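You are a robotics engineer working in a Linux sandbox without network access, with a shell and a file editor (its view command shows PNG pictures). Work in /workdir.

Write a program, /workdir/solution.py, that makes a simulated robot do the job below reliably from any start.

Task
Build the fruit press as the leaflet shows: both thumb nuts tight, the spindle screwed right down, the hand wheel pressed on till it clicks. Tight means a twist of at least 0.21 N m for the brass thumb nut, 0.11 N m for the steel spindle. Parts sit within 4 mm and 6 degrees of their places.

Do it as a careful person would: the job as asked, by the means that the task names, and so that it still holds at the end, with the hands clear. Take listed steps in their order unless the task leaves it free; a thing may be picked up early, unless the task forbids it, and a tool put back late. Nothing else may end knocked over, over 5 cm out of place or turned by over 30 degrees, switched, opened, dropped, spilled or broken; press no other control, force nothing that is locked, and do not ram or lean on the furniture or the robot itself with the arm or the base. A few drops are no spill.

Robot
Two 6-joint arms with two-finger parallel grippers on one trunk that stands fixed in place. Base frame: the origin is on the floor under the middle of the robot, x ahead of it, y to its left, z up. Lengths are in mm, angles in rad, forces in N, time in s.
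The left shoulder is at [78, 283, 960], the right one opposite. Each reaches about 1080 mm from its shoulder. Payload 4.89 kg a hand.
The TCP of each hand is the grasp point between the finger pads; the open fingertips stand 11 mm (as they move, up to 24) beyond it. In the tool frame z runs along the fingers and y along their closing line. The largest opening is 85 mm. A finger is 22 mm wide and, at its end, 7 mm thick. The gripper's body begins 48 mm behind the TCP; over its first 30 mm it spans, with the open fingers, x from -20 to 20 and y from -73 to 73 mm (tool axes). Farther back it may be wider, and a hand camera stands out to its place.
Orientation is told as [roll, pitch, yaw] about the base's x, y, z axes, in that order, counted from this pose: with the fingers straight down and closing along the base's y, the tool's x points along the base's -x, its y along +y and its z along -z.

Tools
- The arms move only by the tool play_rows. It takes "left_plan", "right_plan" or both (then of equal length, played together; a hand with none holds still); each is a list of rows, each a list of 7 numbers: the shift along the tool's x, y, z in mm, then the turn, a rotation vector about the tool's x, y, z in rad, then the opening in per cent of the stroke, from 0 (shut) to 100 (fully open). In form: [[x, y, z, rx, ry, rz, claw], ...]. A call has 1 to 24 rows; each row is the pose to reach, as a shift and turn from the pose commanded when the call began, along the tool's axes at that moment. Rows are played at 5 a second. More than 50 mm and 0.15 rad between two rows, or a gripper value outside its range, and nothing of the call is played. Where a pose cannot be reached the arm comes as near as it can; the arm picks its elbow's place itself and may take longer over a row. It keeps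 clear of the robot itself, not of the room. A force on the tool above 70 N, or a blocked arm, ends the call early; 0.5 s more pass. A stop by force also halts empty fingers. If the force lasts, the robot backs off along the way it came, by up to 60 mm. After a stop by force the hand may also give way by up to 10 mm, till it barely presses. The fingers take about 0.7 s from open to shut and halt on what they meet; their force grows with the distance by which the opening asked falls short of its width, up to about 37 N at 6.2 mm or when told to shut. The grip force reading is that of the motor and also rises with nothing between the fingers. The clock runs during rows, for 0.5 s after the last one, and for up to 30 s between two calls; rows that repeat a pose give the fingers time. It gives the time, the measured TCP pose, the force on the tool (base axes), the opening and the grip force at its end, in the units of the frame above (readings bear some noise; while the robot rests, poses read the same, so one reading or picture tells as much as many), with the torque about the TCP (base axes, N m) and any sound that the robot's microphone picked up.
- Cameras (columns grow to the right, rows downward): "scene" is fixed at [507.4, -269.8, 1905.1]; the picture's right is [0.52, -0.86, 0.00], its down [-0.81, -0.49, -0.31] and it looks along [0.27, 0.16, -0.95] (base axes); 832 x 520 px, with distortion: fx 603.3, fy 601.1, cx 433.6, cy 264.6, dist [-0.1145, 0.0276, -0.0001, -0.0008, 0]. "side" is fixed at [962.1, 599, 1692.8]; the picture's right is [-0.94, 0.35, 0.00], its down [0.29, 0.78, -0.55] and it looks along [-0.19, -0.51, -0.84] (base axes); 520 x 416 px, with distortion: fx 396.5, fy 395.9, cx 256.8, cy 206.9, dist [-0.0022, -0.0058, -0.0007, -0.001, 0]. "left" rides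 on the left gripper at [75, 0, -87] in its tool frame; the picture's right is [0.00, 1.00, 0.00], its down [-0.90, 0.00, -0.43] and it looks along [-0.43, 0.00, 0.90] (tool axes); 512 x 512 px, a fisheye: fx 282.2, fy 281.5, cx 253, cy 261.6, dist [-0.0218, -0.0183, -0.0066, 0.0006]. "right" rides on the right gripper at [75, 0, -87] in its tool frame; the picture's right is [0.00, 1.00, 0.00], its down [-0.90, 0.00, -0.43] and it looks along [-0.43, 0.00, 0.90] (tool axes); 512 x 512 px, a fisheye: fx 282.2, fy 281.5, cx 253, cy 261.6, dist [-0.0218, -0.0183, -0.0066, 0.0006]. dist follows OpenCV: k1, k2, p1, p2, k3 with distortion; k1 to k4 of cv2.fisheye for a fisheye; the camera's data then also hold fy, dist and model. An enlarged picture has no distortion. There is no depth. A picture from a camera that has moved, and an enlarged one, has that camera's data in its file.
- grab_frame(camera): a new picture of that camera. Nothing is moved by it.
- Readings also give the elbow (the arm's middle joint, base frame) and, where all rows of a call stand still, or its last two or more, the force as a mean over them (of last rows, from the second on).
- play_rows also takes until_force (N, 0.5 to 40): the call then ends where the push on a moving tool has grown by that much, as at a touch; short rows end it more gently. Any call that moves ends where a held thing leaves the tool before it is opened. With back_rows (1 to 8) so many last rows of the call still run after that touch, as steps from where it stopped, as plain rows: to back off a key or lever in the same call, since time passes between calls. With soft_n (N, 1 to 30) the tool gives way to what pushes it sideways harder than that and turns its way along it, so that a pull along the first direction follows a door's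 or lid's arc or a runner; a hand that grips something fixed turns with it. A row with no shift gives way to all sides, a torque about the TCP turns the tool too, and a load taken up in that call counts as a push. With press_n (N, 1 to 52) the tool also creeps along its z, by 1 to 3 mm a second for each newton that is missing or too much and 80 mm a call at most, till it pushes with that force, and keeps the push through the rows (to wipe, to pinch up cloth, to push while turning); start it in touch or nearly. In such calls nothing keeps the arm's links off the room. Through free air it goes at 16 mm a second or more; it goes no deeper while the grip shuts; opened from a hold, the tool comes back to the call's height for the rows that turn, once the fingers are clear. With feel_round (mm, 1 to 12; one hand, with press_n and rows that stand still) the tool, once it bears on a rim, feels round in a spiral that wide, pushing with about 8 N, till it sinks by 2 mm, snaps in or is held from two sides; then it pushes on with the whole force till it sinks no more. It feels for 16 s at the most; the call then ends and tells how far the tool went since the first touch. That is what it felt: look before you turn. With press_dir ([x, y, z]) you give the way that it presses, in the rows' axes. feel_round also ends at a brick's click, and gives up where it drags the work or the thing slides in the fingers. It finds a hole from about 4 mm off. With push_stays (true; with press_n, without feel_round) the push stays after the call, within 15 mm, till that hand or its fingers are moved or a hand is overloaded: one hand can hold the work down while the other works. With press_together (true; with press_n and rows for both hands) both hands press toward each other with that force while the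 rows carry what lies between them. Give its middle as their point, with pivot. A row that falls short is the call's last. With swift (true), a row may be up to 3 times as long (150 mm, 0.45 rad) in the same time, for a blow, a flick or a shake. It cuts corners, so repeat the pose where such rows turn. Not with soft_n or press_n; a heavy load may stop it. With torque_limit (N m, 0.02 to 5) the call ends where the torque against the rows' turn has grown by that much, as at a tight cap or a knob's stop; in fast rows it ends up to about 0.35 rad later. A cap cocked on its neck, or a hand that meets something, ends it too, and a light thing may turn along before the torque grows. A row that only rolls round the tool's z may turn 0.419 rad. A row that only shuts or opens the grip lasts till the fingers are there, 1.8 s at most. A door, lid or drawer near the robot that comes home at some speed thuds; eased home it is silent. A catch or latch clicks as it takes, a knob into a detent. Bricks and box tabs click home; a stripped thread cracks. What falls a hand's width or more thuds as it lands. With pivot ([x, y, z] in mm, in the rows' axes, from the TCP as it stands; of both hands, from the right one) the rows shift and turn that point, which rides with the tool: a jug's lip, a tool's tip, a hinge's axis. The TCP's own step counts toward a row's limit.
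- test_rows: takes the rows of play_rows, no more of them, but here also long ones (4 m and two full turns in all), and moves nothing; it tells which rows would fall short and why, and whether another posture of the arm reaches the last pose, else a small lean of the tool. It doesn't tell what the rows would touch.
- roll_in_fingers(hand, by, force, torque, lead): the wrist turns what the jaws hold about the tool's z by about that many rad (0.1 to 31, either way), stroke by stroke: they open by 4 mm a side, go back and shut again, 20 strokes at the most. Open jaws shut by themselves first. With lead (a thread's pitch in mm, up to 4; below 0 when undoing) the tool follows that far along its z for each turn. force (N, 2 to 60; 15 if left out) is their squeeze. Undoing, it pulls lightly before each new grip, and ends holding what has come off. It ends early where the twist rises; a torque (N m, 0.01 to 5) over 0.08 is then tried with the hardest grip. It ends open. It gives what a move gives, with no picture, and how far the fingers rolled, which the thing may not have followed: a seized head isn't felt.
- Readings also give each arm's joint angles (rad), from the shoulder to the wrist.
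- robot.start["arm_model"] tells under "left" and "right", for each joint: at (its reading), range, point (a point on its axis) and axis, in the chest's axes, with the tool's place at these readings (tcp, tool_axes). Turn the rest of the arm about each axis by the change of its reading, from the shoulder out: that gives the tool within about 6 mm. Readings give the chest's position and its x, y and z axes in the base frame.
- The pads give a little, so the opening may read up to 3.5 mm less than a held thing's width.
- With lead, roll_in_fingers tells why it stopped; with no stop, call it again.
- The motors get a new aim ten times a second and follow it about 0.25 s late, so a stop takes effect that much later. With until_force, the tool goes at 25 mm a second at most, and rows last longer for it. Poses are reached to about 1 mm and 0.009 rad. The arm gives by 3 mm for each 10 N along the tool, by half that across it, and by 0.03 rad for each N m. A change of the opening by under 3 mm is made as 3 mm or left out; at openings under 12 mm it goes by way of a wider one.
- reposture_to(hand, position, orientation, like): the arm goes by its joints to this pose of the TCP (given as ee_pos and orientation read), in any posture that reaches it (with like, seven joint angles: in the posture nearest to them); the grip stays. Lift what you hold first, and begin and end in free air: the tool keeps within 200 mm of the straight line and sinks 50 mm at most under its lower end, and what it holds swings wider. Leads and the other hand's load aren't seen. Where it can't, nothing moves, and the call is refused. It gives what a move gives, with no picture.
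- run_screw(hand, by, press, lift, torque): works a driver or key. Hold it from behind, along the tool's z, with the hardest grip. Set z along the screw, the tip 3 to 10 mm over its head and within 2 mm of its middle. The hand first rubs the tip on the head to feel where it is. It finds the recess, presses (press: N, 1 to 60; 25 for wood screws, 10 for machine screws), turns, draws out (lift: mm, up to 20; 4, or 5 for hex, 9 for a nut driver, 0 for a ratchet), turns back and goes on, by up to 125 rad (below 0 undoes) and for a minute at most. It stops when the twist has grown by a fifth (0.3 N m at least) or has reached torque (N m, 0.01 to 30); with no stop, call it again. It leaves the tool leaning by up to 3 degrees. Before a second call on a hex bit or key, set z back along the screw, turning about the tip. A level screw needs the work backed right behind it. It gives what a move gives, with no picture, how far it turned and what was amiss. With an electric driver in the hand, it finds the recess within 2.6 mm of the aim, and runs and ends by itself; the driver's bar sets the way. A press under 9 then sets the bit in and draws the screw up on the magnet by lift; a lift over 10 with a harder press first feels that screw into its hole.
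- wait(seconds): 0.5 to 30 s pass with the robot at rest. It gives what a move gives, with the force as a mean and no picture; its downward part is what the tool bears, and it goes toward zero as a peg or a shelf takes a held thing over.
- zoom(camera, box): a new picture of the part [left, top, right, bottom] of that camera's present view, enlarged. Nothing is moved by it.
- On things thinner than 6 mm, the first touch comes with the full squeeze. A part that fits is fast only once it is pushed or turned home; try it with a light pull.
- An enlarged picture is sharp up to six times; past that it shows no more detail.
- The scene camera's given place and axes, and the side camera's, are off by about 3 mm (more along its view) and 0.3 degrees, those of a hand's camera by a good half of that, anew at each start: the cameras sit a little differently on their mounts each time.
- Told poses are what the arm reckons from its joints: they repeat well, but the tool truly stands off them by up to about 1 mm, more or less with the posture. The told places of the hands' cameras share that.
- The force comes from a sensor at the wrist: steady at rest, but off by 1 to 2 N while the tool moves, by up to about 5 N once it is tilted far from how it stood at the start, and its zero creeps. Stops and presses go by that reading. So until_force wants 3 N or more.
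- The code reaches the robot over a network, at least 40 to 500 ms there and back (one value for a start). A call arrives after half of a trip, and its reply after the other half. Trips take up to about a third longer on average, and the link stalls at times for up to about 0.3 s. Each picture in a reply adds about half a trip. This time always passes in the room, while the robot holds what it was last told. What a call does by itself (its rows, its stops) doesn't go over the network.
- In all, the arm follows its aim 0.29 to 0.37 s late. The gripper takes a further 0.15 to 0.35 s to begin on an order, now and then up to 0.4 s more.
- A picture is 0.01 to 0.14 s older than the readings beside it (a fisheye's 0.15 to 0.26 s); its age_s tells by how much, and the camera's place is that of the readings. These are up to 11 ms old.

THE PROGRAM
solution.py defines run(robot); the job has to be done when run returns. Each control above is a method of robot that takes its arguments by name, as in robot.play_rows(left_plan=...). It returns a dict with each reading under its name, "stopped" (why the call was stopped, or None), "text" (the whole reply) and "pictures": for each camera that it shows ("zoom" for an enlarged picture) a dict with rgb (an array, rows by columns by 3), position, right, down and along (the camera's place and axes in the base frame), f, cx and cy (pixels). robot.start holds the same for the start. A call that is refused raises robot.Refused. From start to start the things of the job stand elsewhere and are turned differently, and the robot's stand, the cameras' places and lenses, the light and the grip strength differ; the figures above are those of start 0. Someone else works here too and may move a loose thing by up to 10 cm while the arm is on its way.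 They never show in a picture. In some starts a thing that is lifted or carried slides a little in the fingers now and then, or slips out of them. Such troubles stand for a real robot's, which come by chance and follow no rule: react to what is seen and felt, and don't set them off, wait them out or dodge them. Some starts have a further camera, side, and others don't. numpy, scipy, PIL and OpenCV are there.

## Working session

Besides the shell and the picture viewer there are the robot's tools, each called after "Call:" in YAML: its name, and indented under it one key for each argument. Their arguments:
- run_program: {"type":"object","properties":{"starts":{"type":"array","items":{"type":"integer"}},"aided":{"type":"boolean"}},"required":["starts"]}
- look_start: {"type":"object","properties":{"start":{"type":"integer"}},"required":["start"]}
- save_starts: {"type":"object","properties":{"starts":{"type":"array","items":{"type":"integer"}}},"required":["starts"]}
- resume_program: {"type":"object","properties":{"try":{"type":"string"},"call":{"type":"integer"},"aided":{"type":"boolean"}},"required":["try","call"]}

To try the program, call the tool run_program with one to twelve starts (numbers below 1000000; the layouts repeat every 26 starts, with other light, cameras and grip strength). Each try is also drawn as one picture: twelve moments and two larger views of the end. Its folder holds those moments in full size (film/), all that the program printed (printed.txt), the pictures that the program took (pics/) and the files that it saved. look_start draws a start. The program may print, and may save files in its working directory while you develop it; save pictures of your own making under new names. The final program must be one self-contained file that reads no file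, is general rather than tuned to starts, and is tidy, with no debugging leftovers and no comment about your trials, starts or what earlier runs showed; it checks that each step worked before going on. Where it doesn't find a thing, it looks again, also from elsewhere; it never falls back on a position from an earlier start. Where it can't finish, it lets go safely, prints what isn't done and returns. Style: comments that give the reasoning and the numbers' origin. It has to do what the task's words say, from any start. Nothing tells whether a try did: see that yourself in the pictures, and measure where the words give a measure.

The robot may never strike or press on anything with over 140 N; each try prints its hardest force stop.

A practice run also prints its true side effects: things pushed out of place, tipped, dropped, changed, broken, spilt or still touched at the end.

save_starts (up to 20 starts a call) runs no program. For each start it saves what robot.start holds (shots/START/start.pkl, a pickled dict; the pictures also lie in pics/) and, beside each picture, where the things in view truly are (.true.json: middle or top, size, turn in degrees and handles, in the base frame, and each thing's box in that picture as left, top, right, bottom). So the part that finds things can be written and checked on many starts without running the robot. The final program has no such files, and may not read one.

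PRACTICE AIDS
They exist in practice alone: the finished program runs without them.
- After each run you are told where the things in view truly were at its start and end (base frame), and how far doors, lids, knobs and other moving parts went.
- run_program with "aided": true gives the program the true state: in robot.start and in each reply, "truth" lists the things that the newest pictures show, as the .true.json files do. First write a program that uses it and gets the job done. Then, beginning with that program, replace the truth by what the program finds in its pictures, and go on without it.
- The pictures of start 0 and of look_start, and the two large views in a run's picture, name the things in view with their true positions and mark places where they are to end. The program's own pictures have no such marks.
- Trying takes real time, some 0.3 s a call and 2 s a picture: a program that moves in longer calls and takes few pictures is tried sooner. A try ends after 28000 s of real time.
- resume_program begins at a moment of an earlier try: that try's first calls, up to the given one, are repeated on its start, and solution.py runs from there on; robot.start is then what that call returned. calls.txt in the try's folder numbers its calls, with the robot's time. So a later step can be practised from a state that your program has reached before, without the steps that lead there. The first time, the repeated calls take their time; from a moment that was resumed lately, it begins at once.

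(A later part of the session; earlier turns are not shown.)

```bash
cd /workdir && cat src/10_base.py src/20_shapes.py
```

```text
"""Builds the fruit press of the leaflet with two arms.

The scene camera gives a plan of the table. Every grasp and every joint is then
measured from close by with the hand's own camera, by fitting the part's edges, and
is checked afterwards by touch and by another picture. Lengths are in mm, angles in
rad, forces in N. A pose is a 4 x 4 matrix; a part's frame has its origin under its
middle and z up. The parts' sizes were measured in the hand cameras' pictures.
"""
import collections
import copy
import dataclasses
import functools
import itertools
import types

import cv2
import numpy as np
from scipy.spatial import KDTree
from scipy.spatial.transform import Rotation

TABLE_Z = 740.0
X, Y, Z = np.eye(3)


class Trouble(Exception):
    """A step did not work; the message says what was seen or felt."""


# ---------------------------------------------------------------- poses

def pose(place=(0, 0, 0), turn=(0, 0, 0)):
    """The pose at a place, turned by a rotation vector."""
    T = np.eye(4)
    T[:3, :3] = cv2.Rodrigues(np.array(turn, float))[0]
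    T[:3, 3] = place
    return T


def upright(x, y, z, yaw=0.0):
    return pose((x, y, z), yaw * Z)


def inverse(T):
    return np.linalg.inv(T)


def carry(T, points):
    return np.asarray(points, float) @ T[:3, :3].T + T[:3, 3]


def shifted(T, by):
    """T moved along the base's axes."""
    return pose(by) @ T


def turn_of(T):
    return Rotation.from_matrix(T[:3, :3]).as_rotvec()


def yaw_of(T):
    return np.arctan2(T[1, 0] - T[0, 1], T[0, 0] + T[1, 1])


def tilt_of(T):
    return np.arccos(np.clip(T[2, 2], -1, 1))


def wrap(angle, period=2 * np.pi):
    return (angle + period / 2) % period - period / 2


def length(v):
    return np.linalg.norm(v, axis=-1)


def unit(v):
    return v / np.maximum(length(v), 1e-9)[..., None]


def apart(A, B):
    """The level distance between two poses."""
    return length(A[:2, 3] - B[:2, 3])


def heading(angle):
    return np.array([np.cos(angle), np.sin(angle), 0.0])


# ---------------------------------------------------------------- shapes

def rectangle(half_x, half_y):
    return np.array([[half_x, -half_y], [half_x, half_y], [-half_x, half_y], [-half_x, -half_y]])


def polygon(radius, sides):
    """A regular polygon with its corners on that radius and a side facing +x."""
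    angles = (np.arange(sides) - 0.5) * 2 * np.pi / sides
    return radius * np.c_[np.cos(angles), np.sin(angles)]


def octagon(to_flat):
    return polygon(to_flat / np.cos(np.pi / 8), 8)


class Shape:
    """A thing's edges, to find it in pictures, and its convex solids, to keep clear of it.

    An edge sample holds a point, its tangent, the normals of the two faces that meet
    there, and whether it shows as a crease when both faces are in view. Otherwise it
    counts only where it is the outline.
    """

    def __init__(self, period=0.0, samples=4, slop=0.35):
        self.period = period            # it looks the same after this turn; 0: it is round
        self.samples = samples          # the fewest on a straight edge
        self.slop = slop                # how far from their places its edges may show, as the light falls
        self.edges = np.zeros((0, 13))
        self.rods = []                  # cylinders: their outline depends on the viewpoint
        self.planes = np.zeros((0, 4))
        self.starts = []                # each solid's first plane
        self.corners = []               # each solid's corners
        self.skin = np.zeros((0, 3))    # points all over the solids

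    def sweep(self, outline, profile, at=np.eye(4), creases=(), step=4.0):
        """Edges of a profile of (outward, z) swept round a polygon, or round the z axis.

        The profile runs anticlockwise round the material; creases are its indices.
        """
        profile = np.array(profile, float)
        along = unit(np.diff(profile, axis=0))
        faces = np.c_[along[:, 1], -along[:, 0]]
        for i, (out, z) in enumerate(profile[1:-1], 1):
            if outline is None:
                angles = np.linspace(0, 2 * np.pi, max(14, int(2 * np.pi * out / step)), endpoint=False)
                normal = np.array([heading(a) for a in angles])
                points = normal * out + z * Z
                if abs(along[i, 0]) < 1e-6 and profile[i + 1, 1] - z > 6:
                    self.rods.append((carry(at, [z * Z, profile[i + 1, 1] * Z]), out))
            else:
                corners = np.c_[outline, np.zeros(len(outline))]
                sides = np.cross(unit(np.roll(corners, -1, 0) - corners), Z)
                before = np.roll(sides, 1, 0)
                corners = corners + out * (sides + before) / (1 + (sides * before).sum(1))[:, None] + z * Z
                runs = [self._run(a, b, step) for a, b in zip(corners, np.roll(corners, -1, 0))]
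                points = np.vstack(runs)
                normal = np.repeat(sides, [len(run) for run in runs], 0)
                rise = profile[i + 1, 1] - z
                if abs(along[i, 0]) < 1e-6 and rise > 10:
                    for corner, a, b in zip(corners, sides, before):
                        self._add(at, self._run(corner, corner + rise * Z, step), Z, a, b, False)
            a, b = (normal * face[0] + Z * face[1] for face in faces[i - 1:i + 1])
            self._add(at, points, np.cross(Z, normal), a, b, i in creases)
        return self

    def line(self, start, end, step=4.0):
        """An edge that shows from anywhere above."""
        start, end = np.array(start, float), np.array(end, float)
        self._add(np.eye(4), self._run(start, end, step), unit(end - start), Z, Z, True)
        return self

    def _run(self, a, b, step):
        count = max(self.samples, int(length(b - a) / step))
        return a + (b - a) * ((np.arange(count) + 1) / (count + 1))[:, None]

    def _add(self, at, points, tangent, a, b, crease):
        ways = [np.broadcast_to(v, points.shape) @ at[:3, :3].T for v in (tangent, a, b)]
        self.edges = np.vstack([self.edges, np.c_[(carry(at, points), *ways, np.full(len(points), crease))]])

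    def solid(self, outline, low, high, at=np.eye(4), step=5.0):
        """An upright prism on a convex polygon."""
        corners = np.c_[outline, np.zeros(len(outline))]
        ahead = np.roll(corners, -1, 0)
        normals = np.vstack([np.cross(unit(ahead - corners), Z), Z, -Z]) @ at[:3, :3].T
        anchors = carry(at, np.vstack([corners, high * Z, low * Z]))
        self.starts.append(len(self.planes))
        self.corners.append(carry(at, np.vstack([corners + low * Z, corners + high * Z])))
        self.planes = np.vstack([self.planes, np.c_[normals, -(normals * anchors).sum(1)]])
        rim = np.vstack([np.linspace(a, b, int(length(b - a) / step) + 1, endpoint=False)
                         for a, b in zip(corners, ahead)])
        middle = corners.mean(0)
        depth = int(length(rim - middle).min() / step) + 1
        skin = [rim + z * Z for z in np.linspace(low, high, int((high - low) / step) + 2)]
        skin += [(middle + (rim - middle) * k / depth + z * Z)[::max(1, depth // max(k, 1))]
                 for k in range(depth) for z in (low, high)]
        self.skin = np.vstack([self.skin, carry(at, np.vstack(skin))])
        self.bounds = self.skin.min(0), self.skin.max(0)
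        self.hull = np.array(list(itertools.product(*zip(*self.bounds))))
        return self

    def box(self, xs, ys, zs, step=5.0):
        outline = rectangle(abs(xs[1] - xs[0]) / 2, abs(ys[1] - ys[0]) / 2) + [np.mean(xs), np.mean(ys)]
        return self.solid(outline, min(zs), max(zs), step=step)

    def wall(self, inner, outer, low, high, sides):
        """A ring of prisms, with these distances from the axis to its flats."""
        half = np.tan(np.pi / sides)
        piece = np.array([[inner, -inner * half], [outer, -outer * half], [outer, outer * half], [inner, inner * half]])
        for k in range(sides):
            self.solid(piece, low, high, upright(0, 0, 0, 2 * np.pi * k / sides), step=8.0)
        return self

    def distance(self, points, limit):
        """How near the points (in the shape's frame) come to the solids, up to limit."""
        points = points[((points > self.bounds[0] - limit) & (points < self.bounds[1] + limit)).all(1)]
        if not len(points):
            return limit
        heights = self.planes[:, :3] @ points.T + self.planes[:, 3:]
        return min(limit, np.maximum.reduceat(heights, self.starts).min())

    def hides(self, points, eye, skin):
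        """Which points the solids, grown by skin, hide from the eye (all in the shape's frame)."""
        if not self.starts:
            return np.zeros(len(points), bool)
        height = self.planes[:, :3] @ points.T + self.planes[:, 3:] - skin
        slope = self.planes[:, :3] @ (eye - points).T
        crossing = -height / np.where(np.abs(slope) < 1e-9, 1e-9, slope)
        enters = np.maximum.reduceat(np.where(slope <= -1e-9, crossing, 0), self.starts)
        leaves = np.minimum.reduceat(np.where(slope > -1e-9, crossing, 1), self.starts)
        return (np.maximum(enters, 0) < np.minimum(leaves, 0.9)).any(0)     # short of the camera's own housing

    def outline(self, eye):
        """Points and tangents of the edges that face the eye (in the shape's frame)."""
        points, tangents, a, b = (self.edges[:, k:k + 3] for k in (0, 3, 6, 9))
        sight = unit(eye - points)
        front_a, front_b = (a * sight).sum(1) > 0, (b * sight).sum(1) > 0
        shown = (front_a != front_b) | (front_a & front_b & (self.edges[:, 12] > 0))
        points, tangents = [points[shown]], [tangents[shown]]
        for ends, radius in self.rods:
            axis = unit(ends[1] - ends[0])
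            across = np.cross(axis, eye - ends[0])
            if length(across) > 2.5 * radius:
                near = radius / length(across)
                for side in (1, -1):
                    out = side * np.sqrt(1 - near ** 2) * unit(across) + near * np.cross(unit(across), axis)
                    points.append(self._run(*ends, 1.2 + length(ends[1] - ends[0]) / 60) + radius * out)
                    tangents.append(np.tile(axis, (len(points[-1]), 1)))
        return np.vstack(points), np.vstack(tangents)


def slab(height, bevel=0.4, low=0.0, out=0.0):
    """The profile of a flat part with a bevelled top edge; its top's edge is index 3."""
    return [(out - 1, low), (out, low), (out, height - bevel), (out - bevel, height), (out - bevel - 1, height)]


def hole(radius, top):
    """The profile of a hole's mouth; its edge is index 1."""
    return [(radius + 1, top), (radius, top), (radius, top - 1)]


# Heights are counted from each part's own foot.
POST_X, SHOULDER, STUD_TOP = 85.0, 165.0, 199.0
FLOOR, BOSS = 36.0, 42.0                # the pan's floor and the octagon on it
RING_H, SLOT_R, SLOT_FLOOR = 16.0, 50.0, 3.0
STAVE_H, HOOP_H, HOOP_ROOF = 95.0, 14.0, 3.0
PLATE_H, BAR_H, BUSH_H, NUT_H = 104.0, 18.0, 21.0, 14.0
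COLLAR_LOW, COLLAR_TOP, SPINDLE_H, COLLAR_R = 38.0, 54.0, 66.0, 12.9
WHEEL_H, BLOCK_H, BLOCK_HOLE = 22.0, 33.0, pose(6 * Z)
RACK_H, RACK_SLOTS = 20.0, [pose((0, y, 8)) for y in (-63, -21, 21, 63)]
TABLE_HALF = np.array([350.0, 600.0])


def pan_shape():
    """The posts stand on the x axis and the spout points along -y."""
    pan = Shape(2 * np.pi)
    pan.sweep(None, [(100, 30), (102.3, 31), (104.1, 47.6), (103.2, 48.8), (101, 48.8)], step=6)
    pan.edges = pan.edges[(np.abs(pan.edges[:, 0]) > 20) | (pan.edges[:, 1] > 0)]
    pan.sweep(octagon(40), [(0, FLOOR), (0, BOSS), (-1, BOSS)], creases=[1])
    for side in (1, -1):
        at = pose(side * POST_X * X)
        pan.sweep(None, [(6, 90), (7.5, 90), (7.5, SHOULDER), (6, SHOULDER)], at, creases=[2])
        pan.sweep(None, [(3, SHOULDER), (3.8, SHOULDER), (3.8, 196.5), (3, STUD_TOP), (2, STUD_TOP)], at, creases=[3])
        pan.solid(polygon(7.5, 12), FLOOR, SHOULDER, at).solid(polygon(3.8, 8), SHOULDER, STUD_TOP - 0.5, at)
        pan.line((side * 14, -106, 47), (side * 14, -126, 47))
    pan.edges = pan.edges[np.abs(pan.edges[:, 2] - 90) > 0.1]
    pan.line((-11, -126, FLOOR), (11, -126, FLOOR))
    pan.solid(polygon(102, 24), 30, FLOOR, step=12).solid(octagon(40), FLOOR, BOSS, step=12)
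    pan.solid(polygon(94, 16), 0, 30, step=12)      # round all the feet
    return pan.wall(100.3, 103, FLOOR, 48.5, 24).box((-14, 14), (-126, -102), (33, 47))


def ring_shape():
    ring = Shape(np.pi / 4)
    ring.sweep(octagon(50), [(0, 0), (9, 0), (9, RING_H), (-9, RING_H), (-9, 0), (0, 0)], creases=[2, 3])
    for k in range(8):
        ring.sweep(rectangle(5.45, 16.5), hole(0, RING_H), upright(0, 0, 0, k * np.pi / 4) @ pose(SLOT_R * X),
                   creases=[1], step=7)
    return ring.wall(41, 59, 0, RING_H, 8)


def stave_shape():
    """Seen edge-on, only its short edges tell where it is along its width, so they get many samples."""
    stave = Shape(np.pi, samples=14)
    profile = [(-3, 0), (-1.5, 0), (0, 1.5), (0, STAVE_H - 1.5), (-1.5, STAVE_H), (-3, STAVE_H)]
    stave.sweep(rectangle(15, 4), profile, creases=[3, 4], step=2.5)
    return stave.solid(rectangle(15, 4), 1.5, STAVE_H - 1.5).solid(rectangle(13.5, 2.5), 0, STAVE_H)


def hoop_shape():
    """Its outer wall mirrors the table and hardly shows; of its 1.2 mm bevels either edge may."""
    hoop = Shape(slop=0.9).sweep(None, [(59.5, 13), (59.5, HOOP_H), (43, HOOP_H), (43, 13)], creases=[1, 2])
    return hoop.sweep(None, [(42.3, 1), (42.3, 0), (44, 0)]).wall(42.6, 59.8, 0, HOOP_H - 0.5, 24)


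def plate_shape():
    plate = Shape().sweep(None, [(39, 0), (39.9, 0), (39.9, 13), (39, 13)], creases=[2])
    plate.sweep(None, [(18, 16), (18, 16.8), (9, 20)], creases=[1])
    plate.sweep(None, [(10, 19), (9, 20), (9, PLATE_H - 1.5), (8, PLATE_H), (6, PLATE_H)], creases=[3])
    return plate.solid(polygon(40, 20), 0, 13, step=8).solid(polygon(9, 12), 13, PLATE_H - 0.5)


def bar_shape():
    bar = Shape(np.pi).sweep(rectangle(100, 14), slab(BAR_H), creases=[3])
    for side in (1, -1):
        bar.sweep(None, hole(4.8, BAR_H), pose(side * POST_X * X), creases=[1])
    bar.sweep(None, [(12, BAR_H), (12, BUSH_H), (7.3, BUSH_H), (6.3, BUSH_H - 1)], creases=[1, 2], step=2.5)
    return bar.solid(rectangle(100, 14), 0, BAR_H).solid(polygon(12, 12), BAR_H, BUSH_H)


def nut_shape():
    profile = [(7, 0), (8, 0), (8, 4.5), (14, 4.5), (14.65, 5.2), (14.65, 13.3), (14.1, NUT_H), (4.3, NUT_H), (4.3, 13)]
    nut = Shape().sweep(None, profile, creases=[6, 7], step=2)
    return nut.solid(polygon(14.5, 16), 5, NUT_H - 0.3).solid(polygon(8, 12), 0, 5)


def spindle_shape():
    """A plain tip, the thread, the collar, and the pin for the wheel."""
    spindle = Shape(slop=0.6).sweep(None, [(3, 0), (4.2, 0), (4.2, 1)], step=1.5)
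    profile = [(6, COLLAR_LOW), (COLLAR_R, COLLAR_LOW), (COLLAR_R, COLLAR_TOP), (6, COLLAR_TOP)]
    spindle.sweep(None, profile, creases=[2], step=1.5)
    spindle.sweep(None, [(6, 65), (5, SPINDLE_H), (4, SPINDLE_H)], creases=[1], step=1.5)
    for radius, low, high in ((4.5, 1, 8), (5.7, 8, COLLAR_LOW), (6, COLLAR_TOP, SPINDLE_H - 1)):
        spindle.rods.append((np.array([low * Z, high * Z]), radius))
        spindle.solid(polygon(radius, 12), low, high)
    return spindle.solid(polygon(COLLAR_R, 16), COLLAR_LOW, COLLAR_TOP)


def wheel_shape():
    tube = [(37.2 + 4.7 * np.cos(a), 4.5 + 4.6 * np.sin(a)) for a in np.arange(-5, 14) * np.pi / 8]
    wheel = Shape(slop=0.6).sweep(None, tube)
    wheel.sweep(None, [(13, 9), (12.6, 10), (12.6, 20.2), (11.6, 21.8), (8, WHEEL_H + 0.5), (0, 23)], step=2.5)
    return wheel.wall(34.5, 39.8, 1.2, 7.8, 16).solid(polygon(12.4, 12), 0, 21).solid(polygon(34, 12), 4, 4.5, step=10)


def block_shape():
    block = Shape(np.pi / 2).sweep(rectangle(25, 25), slab(BLOCK_H), creases=[3])
    block.sweep(rectangle(7, 7), hole(0, BLOCK_H), creases=[1])
    return block.wall(7, 25, 0, BLOCK_H, 4)


def rack_shape(slots=()):
    rack = Shape(np.pi).sweep(rectangle(28.3, 85.6), slab(RACK_H), creases=[3])
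    for slot in slots:
        rack.sweep(rectangle(15, 4), slab(STAVE_H, 1.5), slot, creases=[3]).solid(rectangle(15, 4), 0, STAVE_H - 1, slot)
    return rack.solid(rectangle(28.3, 85.6), 0, RACK_H, step=8)


def leaflet_shape():
    """The room taken by the leaflet's stand, with 12 mm to spare; the origin is its lower edge's middle."""
    return Shape().solid(np.array([[-14, 0], [220, 0], [138, 280]]), -222, 222, pose(turn=X * np.pi / 2), step=40)


def print_shape():
    """The leaflet's edges and the lines between its 4 x 3 panels. It faces -x and leans back by 28 degrees."""
    sheet, up = Shape(2 * np.pi), unit(np.array([142.0, 0, 264]))
    for height in (0, 88, 177, 266, 300):
        sheet.line(height * up - 205 * Y, height * up + 205 * Y, step=10)
    for y in (-209, -101, 0, 101, 209):
        sheet.line(y * Y, y * Y + 266 * up, step=8)
    return sheet


def table_shape():
    """Only its four edges."""
    table = Shape(np.pi)
    corners = np.c_[rectangle(*TABLE_HALF), np.zeros(4)]
    for k, (start, end) in enumerate(zip(corners, np.roll(corners, -1, 0))):
        table.corners.append(np.array([start, end, start * 1.02 - 30 * Z, end * 1.02 - 30 * Z]))
        if k:                           # the far edge meets the wall and hardly shows
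            table.line(start, end, step=10)
    return table


SHAPES = {"pan": pan_shape(), "ring": ring_shape(), "stave": stave_shape(), "hoop": hoop_shape(),
          "plate": plate_shape(), "bar": bar_shape(), "nut": nut_shape(), "spindle": spindle_shape(),
          "wheel": wheel_shape(), "block": block_shape(), "rack": rack_shape(), "leaflet": leaflet_shape(),
          "full rack": rack_shape(RACK_SLOTS), "print": print_shape(), "table": table_shape()}


# ---------------------------------------------------------------- the gripper, in tool axes

FULL_GAP = 85.3
CAMERA = pose((75, 0, -87))
CAMERA[:3, :3] = np.array([[0, 1, 0], [-0.9026, 0, -0.4305], [-0.4305, 0, 0.9026]]).T


def fingertip(gap):
    """How far the tips stand beyond the TCP: they swing on 57.5 mm links, from 11 mm when open."""
    return np.sqrt(57.5 ** 2 - (gap / 2 - 5.5) ** 2) - 32.9


GRIPPERS = {}


def gripper_shape(gap):
    """The hand with its camera at this opening; its edges are those of the pads."""
    gap = min(round(gap), FULL_GAP) if gap < FULL_GAP - 0.5 else FULL_GAP
    if gap not in GRIPPERS:
        g, t = gap / 2, fingertip(gap)
        hand = Shape()
        for s in (1, -1):
            hand.box((-11, 11), (s * g, s * (g + 7)), (t - 37.5, t), step=4)
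            hand.box((-7.5, 7.5), (s * (g + 7), s * (g + 13.5)), (t - 40, t - 6))
            hand.box((-16, 16), (s * (g + 1), s * (g + 14)), (t - 56, t - 39), step=6)
            elbow = np.array([s * (57 + 0.22 * g), -65 - 0.45 * g])
            links = ((s * (g + 14), t - 46), (s * (g + 27), t - 50), 13.5), \
                    ((s * (g + 27), t - 50), elbow, 13.5), ((s * (g + 7), t - 52), (s * 13, -80), 19.5)
            for start, end, half in links:
                start, end = np.array(start), np.array(end)
                way = unit(end - start)
                axes = np.array([way, [-way[1], way[0]]])
                outline = rectangle(length(end - start) / 2 + 3, 7) @ axes + (start + end) / 2
                hand.solid(outline, -half, half, pose(turn=np.ones(3) * 2 * np.pi / 27 ** 0.5), step=6)
        hand.box((-15, 15), (-24, 24), (-80, -48), step=7).box((-20, 20), (-44, 44), (-95, -62), step=7)
        hand.solid(polygon(39, 16), -200, -95, step=9).box((-56, -31), (-18, 18), (-120, -80), step=7)
        hand.solid(rectangle(16, 15), -27, -1, CAMERA, step=7).box((35, 70), (-8, 8), (-124, -100), step=8)
        GRIPPERS[gap] = hand
    return GRIPPERS[gap]


def pads_shape():
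    """The open pads' edges that the hand's camera sees: a gauge for how it sits on its mount."""
    pads, g, t = Shape(), FULL_GAP / 2, fingertip(FULL_GAP)
    for s in (1, -1):
        for start, end in (((-11, g, t - 36), (-11, g, t - 5)), ((-6, g, t), (6, g, t)),
                           ((11, g + 1.25, t - 37), (11, g + 1.25, t - 5)),
                           ((11, g + 6.6, t - 37), (11, g + 6.6, t - 5)),
                           ((11, g + 1.3, t - 37.2), (11, g + 6.6, t - 37.2)),
                           ((9.8, g, t - 1.2), (9.8, g + 6.6, t - 1.2))):
            pads.line(np.array(start) * [1, s, 1], np.array(end) * [1, s, 1], step=1.2)
    pads.edges[:, 6:12] = np.tile(-Z, 2)
    return pads
```

```bash
cd /workdir && cat src/30_vision.py
```

```text
# ---------------------------------------------------------------- pictures

def sample(image, pixels):
    """Bilinear values at pixels (... x 2); zero outside the image."""
    flat = np.clip(pixels, -1e4, 1e4).reshape(-1, 2).astype(np.float32)
    padded = np.resize(flat, (-(-len(flat) // 512), 512, 2))
    values = cv2.remap(image, padded, None, cv2.INTER_LINEAR)
    return values.reshape(-1, *image.shape[2:])[:len(flat)].reshape(*pixels.shape[:-1], *image.shape[2:])


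def edge_field(image, blur, faint=1.2):
    """Per pixel (cos, sin) of twice the edge's direction, fading out under a slope of faint.

    All clear edges count alike, so that neither the light nor the colours matter.
    """
    dx, dy = (cv2.Sobel(image, cv2.CV_32F, k, 1 - k, scale=1 / 8) for k in (1, 0))
    xx, yy, xy = ((a * b).mean(2) for a, b in ((dx, dx), (dy, dy), (dx, dy)))
    power = xx + yy
    local = cv2.GaussianBlur(power, (0, 0), 2.5)    # dividing by it thins wide, soft edges
    field = np.dstack([xx - yy, 2 * xy]) / (0.6 * power + 0.4 * local + faint ** 2)[..., None]
    return cv2.GaussianBlur(field, (0, 0), blur)


def doubled(tangents):
    """What edge_field gives on edges that run along these 2-D tangents."""
    t = unit(tangents)
    return np.stack([t[..., 1] ** 2 - t[..., 0] ** 2, -2 * t[..., 0] * t[..., 1]], -1)


def camera_pose(picture):
    T = pose(picture["position"])
    T[:3, :3] = Rotation.from_matrix(np.array([picture[k] for k in ("right", "down", "along")]).T).as_matrix()
    return T


def in_sight(shape, T, eye, others):
    """The edge points and tangents of a shape at T that neither it nor the others hide from the eye."""
    points, tangents = shape.outline(carry(inverse(T), eye))
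    points, tangents = carry(T, points), tangents @ T[:3, :3].T
    for other, at, skin in [(shape, T, -0.45)] + [(*other, 0.8) for other in others]:
        shown = ~other.hides(carry(inverse(at), points), carry(inverse(at), eye), skin)
        points, tangents = points[shown], tangents[shown]
    return points, tangents


class View:
    """An undistorted picture with its camera; a hand's view also knows the tool's pose."""

    def __init__(self, rgb, camera, f, centre, known=None):
        self.rgb, self.f, self.centre = rgb, f, np.array(centre, float)
        self.camera, self.tool, self.blockers = camera, None, []
        self.known = np.ones(rgb.shape[:2], np.float32) if known is None else known
        # The root evens out the grain and the contrast between dark and bright places.
        self.image = cv2.GaussianBlur(16 * np.sqrt(rgb.astype(np.float32)), (0, 0), 0.8)
        self.fields = {}

    @property
    def eye(self):
        return self.camera[:3, 3]

    def project(self, points):
        local = (points - self.eye) @ self.camera[:3, :3]
        return local[..., :2] / np.maximum(local[..., 2:], 1e-3) * self.f + self.centre

    def inside(self, pixels):
        return sample(self.known, pixels) > 0.99

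    def pixel_size(self, point):
        return (point - self.eye) @ self.camera[:3, 2] / self.f

    def field(self, shrink):
        if shrink not in self.fields:
            small = cv2.resize(self.image, None, fx=1 / shrink, fy=1 / shrink, interpolation=cv2.INTER_AREA)
            self.fields[shrink] = edge_field(small, 0.8)
        return self.fields[shrink]

    def visible(self, shape, T, others=()):
        """The edge points and tangents of a shape at T that show in the picture."""
        points, tangents = in_sight(shape, T, self.eye, [*others, *self.blockers])
        inside = self.inside(self.project(points))
        return points[inside], tangents[inside]

    def without(self, others):
        """The same view with these shapes blanked out, so that they are not taken for something else."""
        view = copy.copy(self)
        view.known = self.known.copy()
        for shape, T in others:
            for corners in shape.corners:
                points = carry(T, corners)
                if ((points - self.eye) @ self.camera[:3, 2]).min() > 20:
                    hull = cv2.convexHull(np.int32(self.project(points)))
                    cv2.fillConvexPoly(view.known, hull, 0)
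                    cv2.polylines(view.known, [hull], True, 0, int(4 / self.pixel_size(points[0])) + 1)
        return view

    def plan(self, low, size, cell, z):
        """The picture laid flat on the plane at height z, with where it is known; rows run along y."""
        xs, ys = (low[k] + cell * np.arange(size[k]) for k in (0, 1))
        points = np.stack([*np.meshgrid(xs, ys), np.full(size[::-1], z)], -1)
        coarse = cell / self.pixel_size(points[size[1] // 2, size[0] // 2])
        image = cv2.GaussianBlur(self.image, (0, 0), coarse / 2.5) if coarse > 2 else self.image
        pixels = self.project(points)
        return sample(image, pixels), cv2.erode(np.uint8(self.inside(pixels)), np.ones((5, 5)))


def stitch(pictures):
    """One view from enlarged pictures of one camera; they share its axes, but not their exposure."""
    f = np.median([p["f"] for p in pictures])
    boxes = np.array([(np.array([[0, 0], p["rgb"].shape[1::-1]]) - [p["cx"], p["cy"]]) * f / p["f"] for p in pictures])
    centre = -boxes[:, 0].min(0)
    size = tuple(int(n) for n in boxes[:, 1].max(0) + centre)
    total, weight = np.zeros((*size[::-1], 3), np.float32), np.zeros(size[::-1], np.float32)
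    for p in pictures:
        scale = f / p["f"]
        warp = np.c_[scale * np.eye(2), centre - scale * np.array([p["cx"], p["cy"]])]
        ramps = [np.clip(np.minimum(np.arange(n), np.arange(n)[::-1]) - 2, 0, 40) for n in p["rgb"].shape[:2]]
        share = cv2.warpAffine(np.outer(*ramps).astype(np.float32), warp, size)
        tile = cv2.warpAffine(p["rgb"].astype(np.float32), warp, size)
        shared = (share > 0) & (weight > 0)
        if shared.sum() > 500:
            tile *= np.median(total[shared] / weight[shared, None] / np.maximum(tile[shared], 1), 0)
        total += tile * share[..., None]
        weight += share
    known = cv2.erode(np.float32(weight > 0), np.ones((7, 7)))
    return View(total / np.maximum(weight, 1e-6)[..., None], camera_pose(pictures[0]), f, centre, known)


# ---------------------------------------------------------------- finding shapes in pictures

def spot(view, shape, rest, low, high, yaws=None, cell=2.0, count=6):
    """Likely poses, best first, of a shape that lies as in rest anywhere between low and high.

    Its edges are matched, height by height, with the picture laid flat at that height.
    """
    middle = np.r_[(np.array(low) + high) / 2, TABLE_Z]
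    eye = carry(inverse(rest), Z * (view.eye[2] - TABLE_Z))
    points, tangents = shape.outline(eye)
    keep = ~shape.hides(points, eye, -0.45)
    points, tangents = carry(rest, points[keep]), tangents[keep] @ rest[:3, :3].T
    # Heights are lumped as far as the slant of the view allows: one cell of parallax.
    slant = (length(middle[:2] - view.eye[:2]) + length(np.subtract(high, low)) / 3) / (view.eye[2] - TABLE_Z)
    layers = np.round(points[:, 2] * slant / (2 * cell))
    half = int(length(points[:, :2]).max() / cell) + 2
    origin = np.array(low) - half * cell
    size = [cv2.getOptimalDFTSize(int((high[k] - low[k]) / cell) + 2 * half + 1) for k in (0, 1)]
    spectra = {}
    for layer in np.unique(layers):
        flat, known = view.plan(origin, size, cell, TABLE_Z + points[layers == layer, 2].mean())
        spectra[layer] = cv2.dft(edge_field(flat, 0.7, 2.5) * known[..., None])
    if yaws is None:
        period = shape.period if rest[2, 2] > 0.9 else 2 * np.pi
        yaws = np.linspace(0, period, int(period * half / 2.5) + 1, endpoint=False)
    span = tuple(slice(half, half + int((high[k] - low[k]) / cell) + 1) for k in (1, 0))
    best = best_yaw = None
    for yaw in yaws:
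        turn = upright(0, 0, 0, yaw)
        cells = np.round(carry(turn, points)[:, :2] / cell).astype(int)
        ways = doubled(carry(turn, tangents)[:, :2])
        total = 0
        for layer, spectrum in spectra.items():
            kernel, own = np.zeros_like(spectrum), layers == layer
            np.add.at(kernel, (cells[own, 1], cells[own, 0]), ways[own])
            total = total + cv2.mulSpectrums(spectrum, cv2.dft(kernel), 0, conjB=True)
        score = cv2.idft(total, flags=cv2.DFT_SCALE)[span][..., 0] / len(points)
        if best is None:
            best, best_yaw = score.copy(), np.full(score.shape, yaw)
        best_yaw[score > best] = yaw
        best = np.maximum(best, score)
    rows, columns = np.nonzero(best >= cv2.dilate(best, np.ones((7, 7))))
    order = np.argsort(-best[rows, columns])[:count]
    return [upright(low[0] + cell * c, low[1] + cell * r, TABLE_Z, best_yaw[r, c]) @ rest
            for r, c in zip(rows[order], columns[order])]


def flows(view, points, frame):
    """Pixels that the points move per mm along, and per rad about, the frame's axes: n x 2 x 6."""
    axes, arms = frame[:3, :3].T, points - frame[:3, 3]
    moves = [np.broadcast_to(axis, points.shape) for axis in axes] + [np.cross(axis, arms) for axis in axes]
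    pixels = view.project(points)
    return np.stack([(view.project(points + 1e-4 * move) - pixels) / 1e-4 for move in moves], -1)


def nudged(T, frame, change):
    return frame @ pose(change[:3], change[3:]) @ inverse(frame) @ T


def settle(view, shape, T, frame, spans, others, shrink=16):
    """The best match on a grid of shifts and turns of the frame, within spans; coarse at first, then finer."""
    points, tangents = view.visible(shape, T, others)
    if len(points) < 12:
        return T
    thin = slice(None, None, len(points) // 250 + 1)
    points, tangents = points[thin], tangents[thin]
    ways = doubled(view.project(points + 0.1 * tangents) - view.project(points))
    reach = np.sqrt((flows(view, points, frame) ** 2).sum(1).mean(0)) * spans      # in pixels
    while shrink > 1 and np.prod(2 * np.floor(reach / (0.75 * shrink)) + 1) < 8000:
        shrink //= 2
    steps = np.floor(reach / (1.5 * shrink)).astype(int)
    grids = [np.arange(-n, n + 1) / max(n, 1) * span for n, span in zip(steps, spans)]
    shifts = np.array(list(itertools.product(*grids[:3]))) @ frame[:3, :3].T
    found = []
    for turn in itertools.product(*grids[3:]):
        turned = carry(nudged(np.eye(4), frame, np.r_[0, 0, 0, turn]), points)
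        pixels = (view.project(turned + shifts[:, None]) + 0.5) / shrink - 0.5
        scores = (sample(view.field(shrink), pixels) * ways).sum(2).mean(1)
        found.append((scores.max(), np.r_[shifts[scores.argmax()] @ frame[:3, :3], turn]))
    T = nudged(T, frame, max(found, key=lambda pair: pair[0])[1])
    return T if shrink == 1 else settle(view, shape, T, frame, spans / np.maximum(steps, 1), others, shrink // 2)


def nearest_edges(view, points, tangents, reach):
    """Each point's normal in the picture, how far along it an edge lies, and how clear that is (0 to 1)."""
    pixels = view.project(points)
    along = unit(view.project(points + 0.1 * tangents) - pixels)
    normals = along[:, ::-1] * [1, -1]
    offsets = np.arange(-reach - 1, reach + 1.01, 0.5)
    line = sum(sample(view.image, (pixels + k * along)[:, None] + offsets[:, None] * normals[:, None])
               for k in (-2, 0, 2)) / 3
    slope, offsets = length(line[:, 2:] - line[:, :-2]), offsets[1:-1]
    peak = (slope[:, 1:-1] >= slope[:, 2:]) & (slope[:, 1:-1] >= slope[:, :-2])
    k = np.argmax(peak * slope[:, 1:-1] * np.exp(-0.5 * (offsets[1:-1] / reach) ** 2), 1)
    n = np.arange(len(k))
    a, b, c = slope[n, k], slope[n, k + 1], slope[n, k + 2]
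    offset = offsets[k + 1] + 0.25 * np.clip((a - c) / np.minimum(a - 2 * b + c, -1e-6), -2, 2)
    return normals, offset, peak[n, k] * b ** 2 / (b ** 2 + 16)


def fit(view, shape, T, spans, frame=None, others=()):
    """The pose near T that fits the picture best, and the share of its edges that were found.

    spans are how far it may be off: three shifts and three turns of the frame (its own if none).
    """
    spans = np.array(spans, float)
    frame = T if frame is None else frame
    start = T
    T = settle(view, shape, T, frame, spans, others)
    for reach in (5, 3, 2):
        points, tangents = view.visible(shape, T, others)
        if len(points) < 12:
            return start, 0.0
        normals, offset, clear = nearest_edges(view, points, tangents, reach)
        slopes = np.einsum("ni,nik->nk", normals, flows(view, points, frame)) * spans
        moved = inverse(frame) @ T @ inverse(start) @ frame
        so_far = np.r_[moved[:3, 3], turn_of(moved)] / np.maximum(spans, 1e-9) * (spans > 0)
        change = np.zeros(6)
        for _ in range(6):
            # Neighbouring samples err together, so all of them count as 40, good to a pixel each.
            weight = clear / (1 + ((offset - slopes @ change) / (0.35 * reach)) ** 2) * min(1, 40 / len(points))
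            change = np.linalg.solve(slopes.T * weight @ slopes + 4 * np.eye(6), slopes.T * weight @ offset - 4 * so_far)
        T = nudged(T, frame, change * spans)
    points, tangents = view.visible(shape, T, others)
    if len(points) < 12:
        return start, 0.0
    tolerance = max(1.2, shape.slop / view.pixel_size(T[:3, 3]))
    _, offset, clear = nearest_edges(view, points, tangents, max(5, int(2 * tolerance)))
    return T, float(np.mean(clear / (1 + (offset / tolerance) ** 4)))


def best_of(fits):
    return max(fits, key=lambda pair: pair[1])


def refit(view, shape, T, spans, frame, others, rivals):
    """As fit. A fit that starts from one of the rival poses is believed only if it is clearly better."""
    near = fit(view, shape, T, spans, frame, others)
    far = best_of(fit(view, shape, rival, spans, frame, others) for rival in rivals)
    for _ in range(2):      # a fit keeps somewhat near its start
        far = fit(view, shape, far[0], spans, frame, others)
    return far if far[1] > near[1] + 0.05 else near
```

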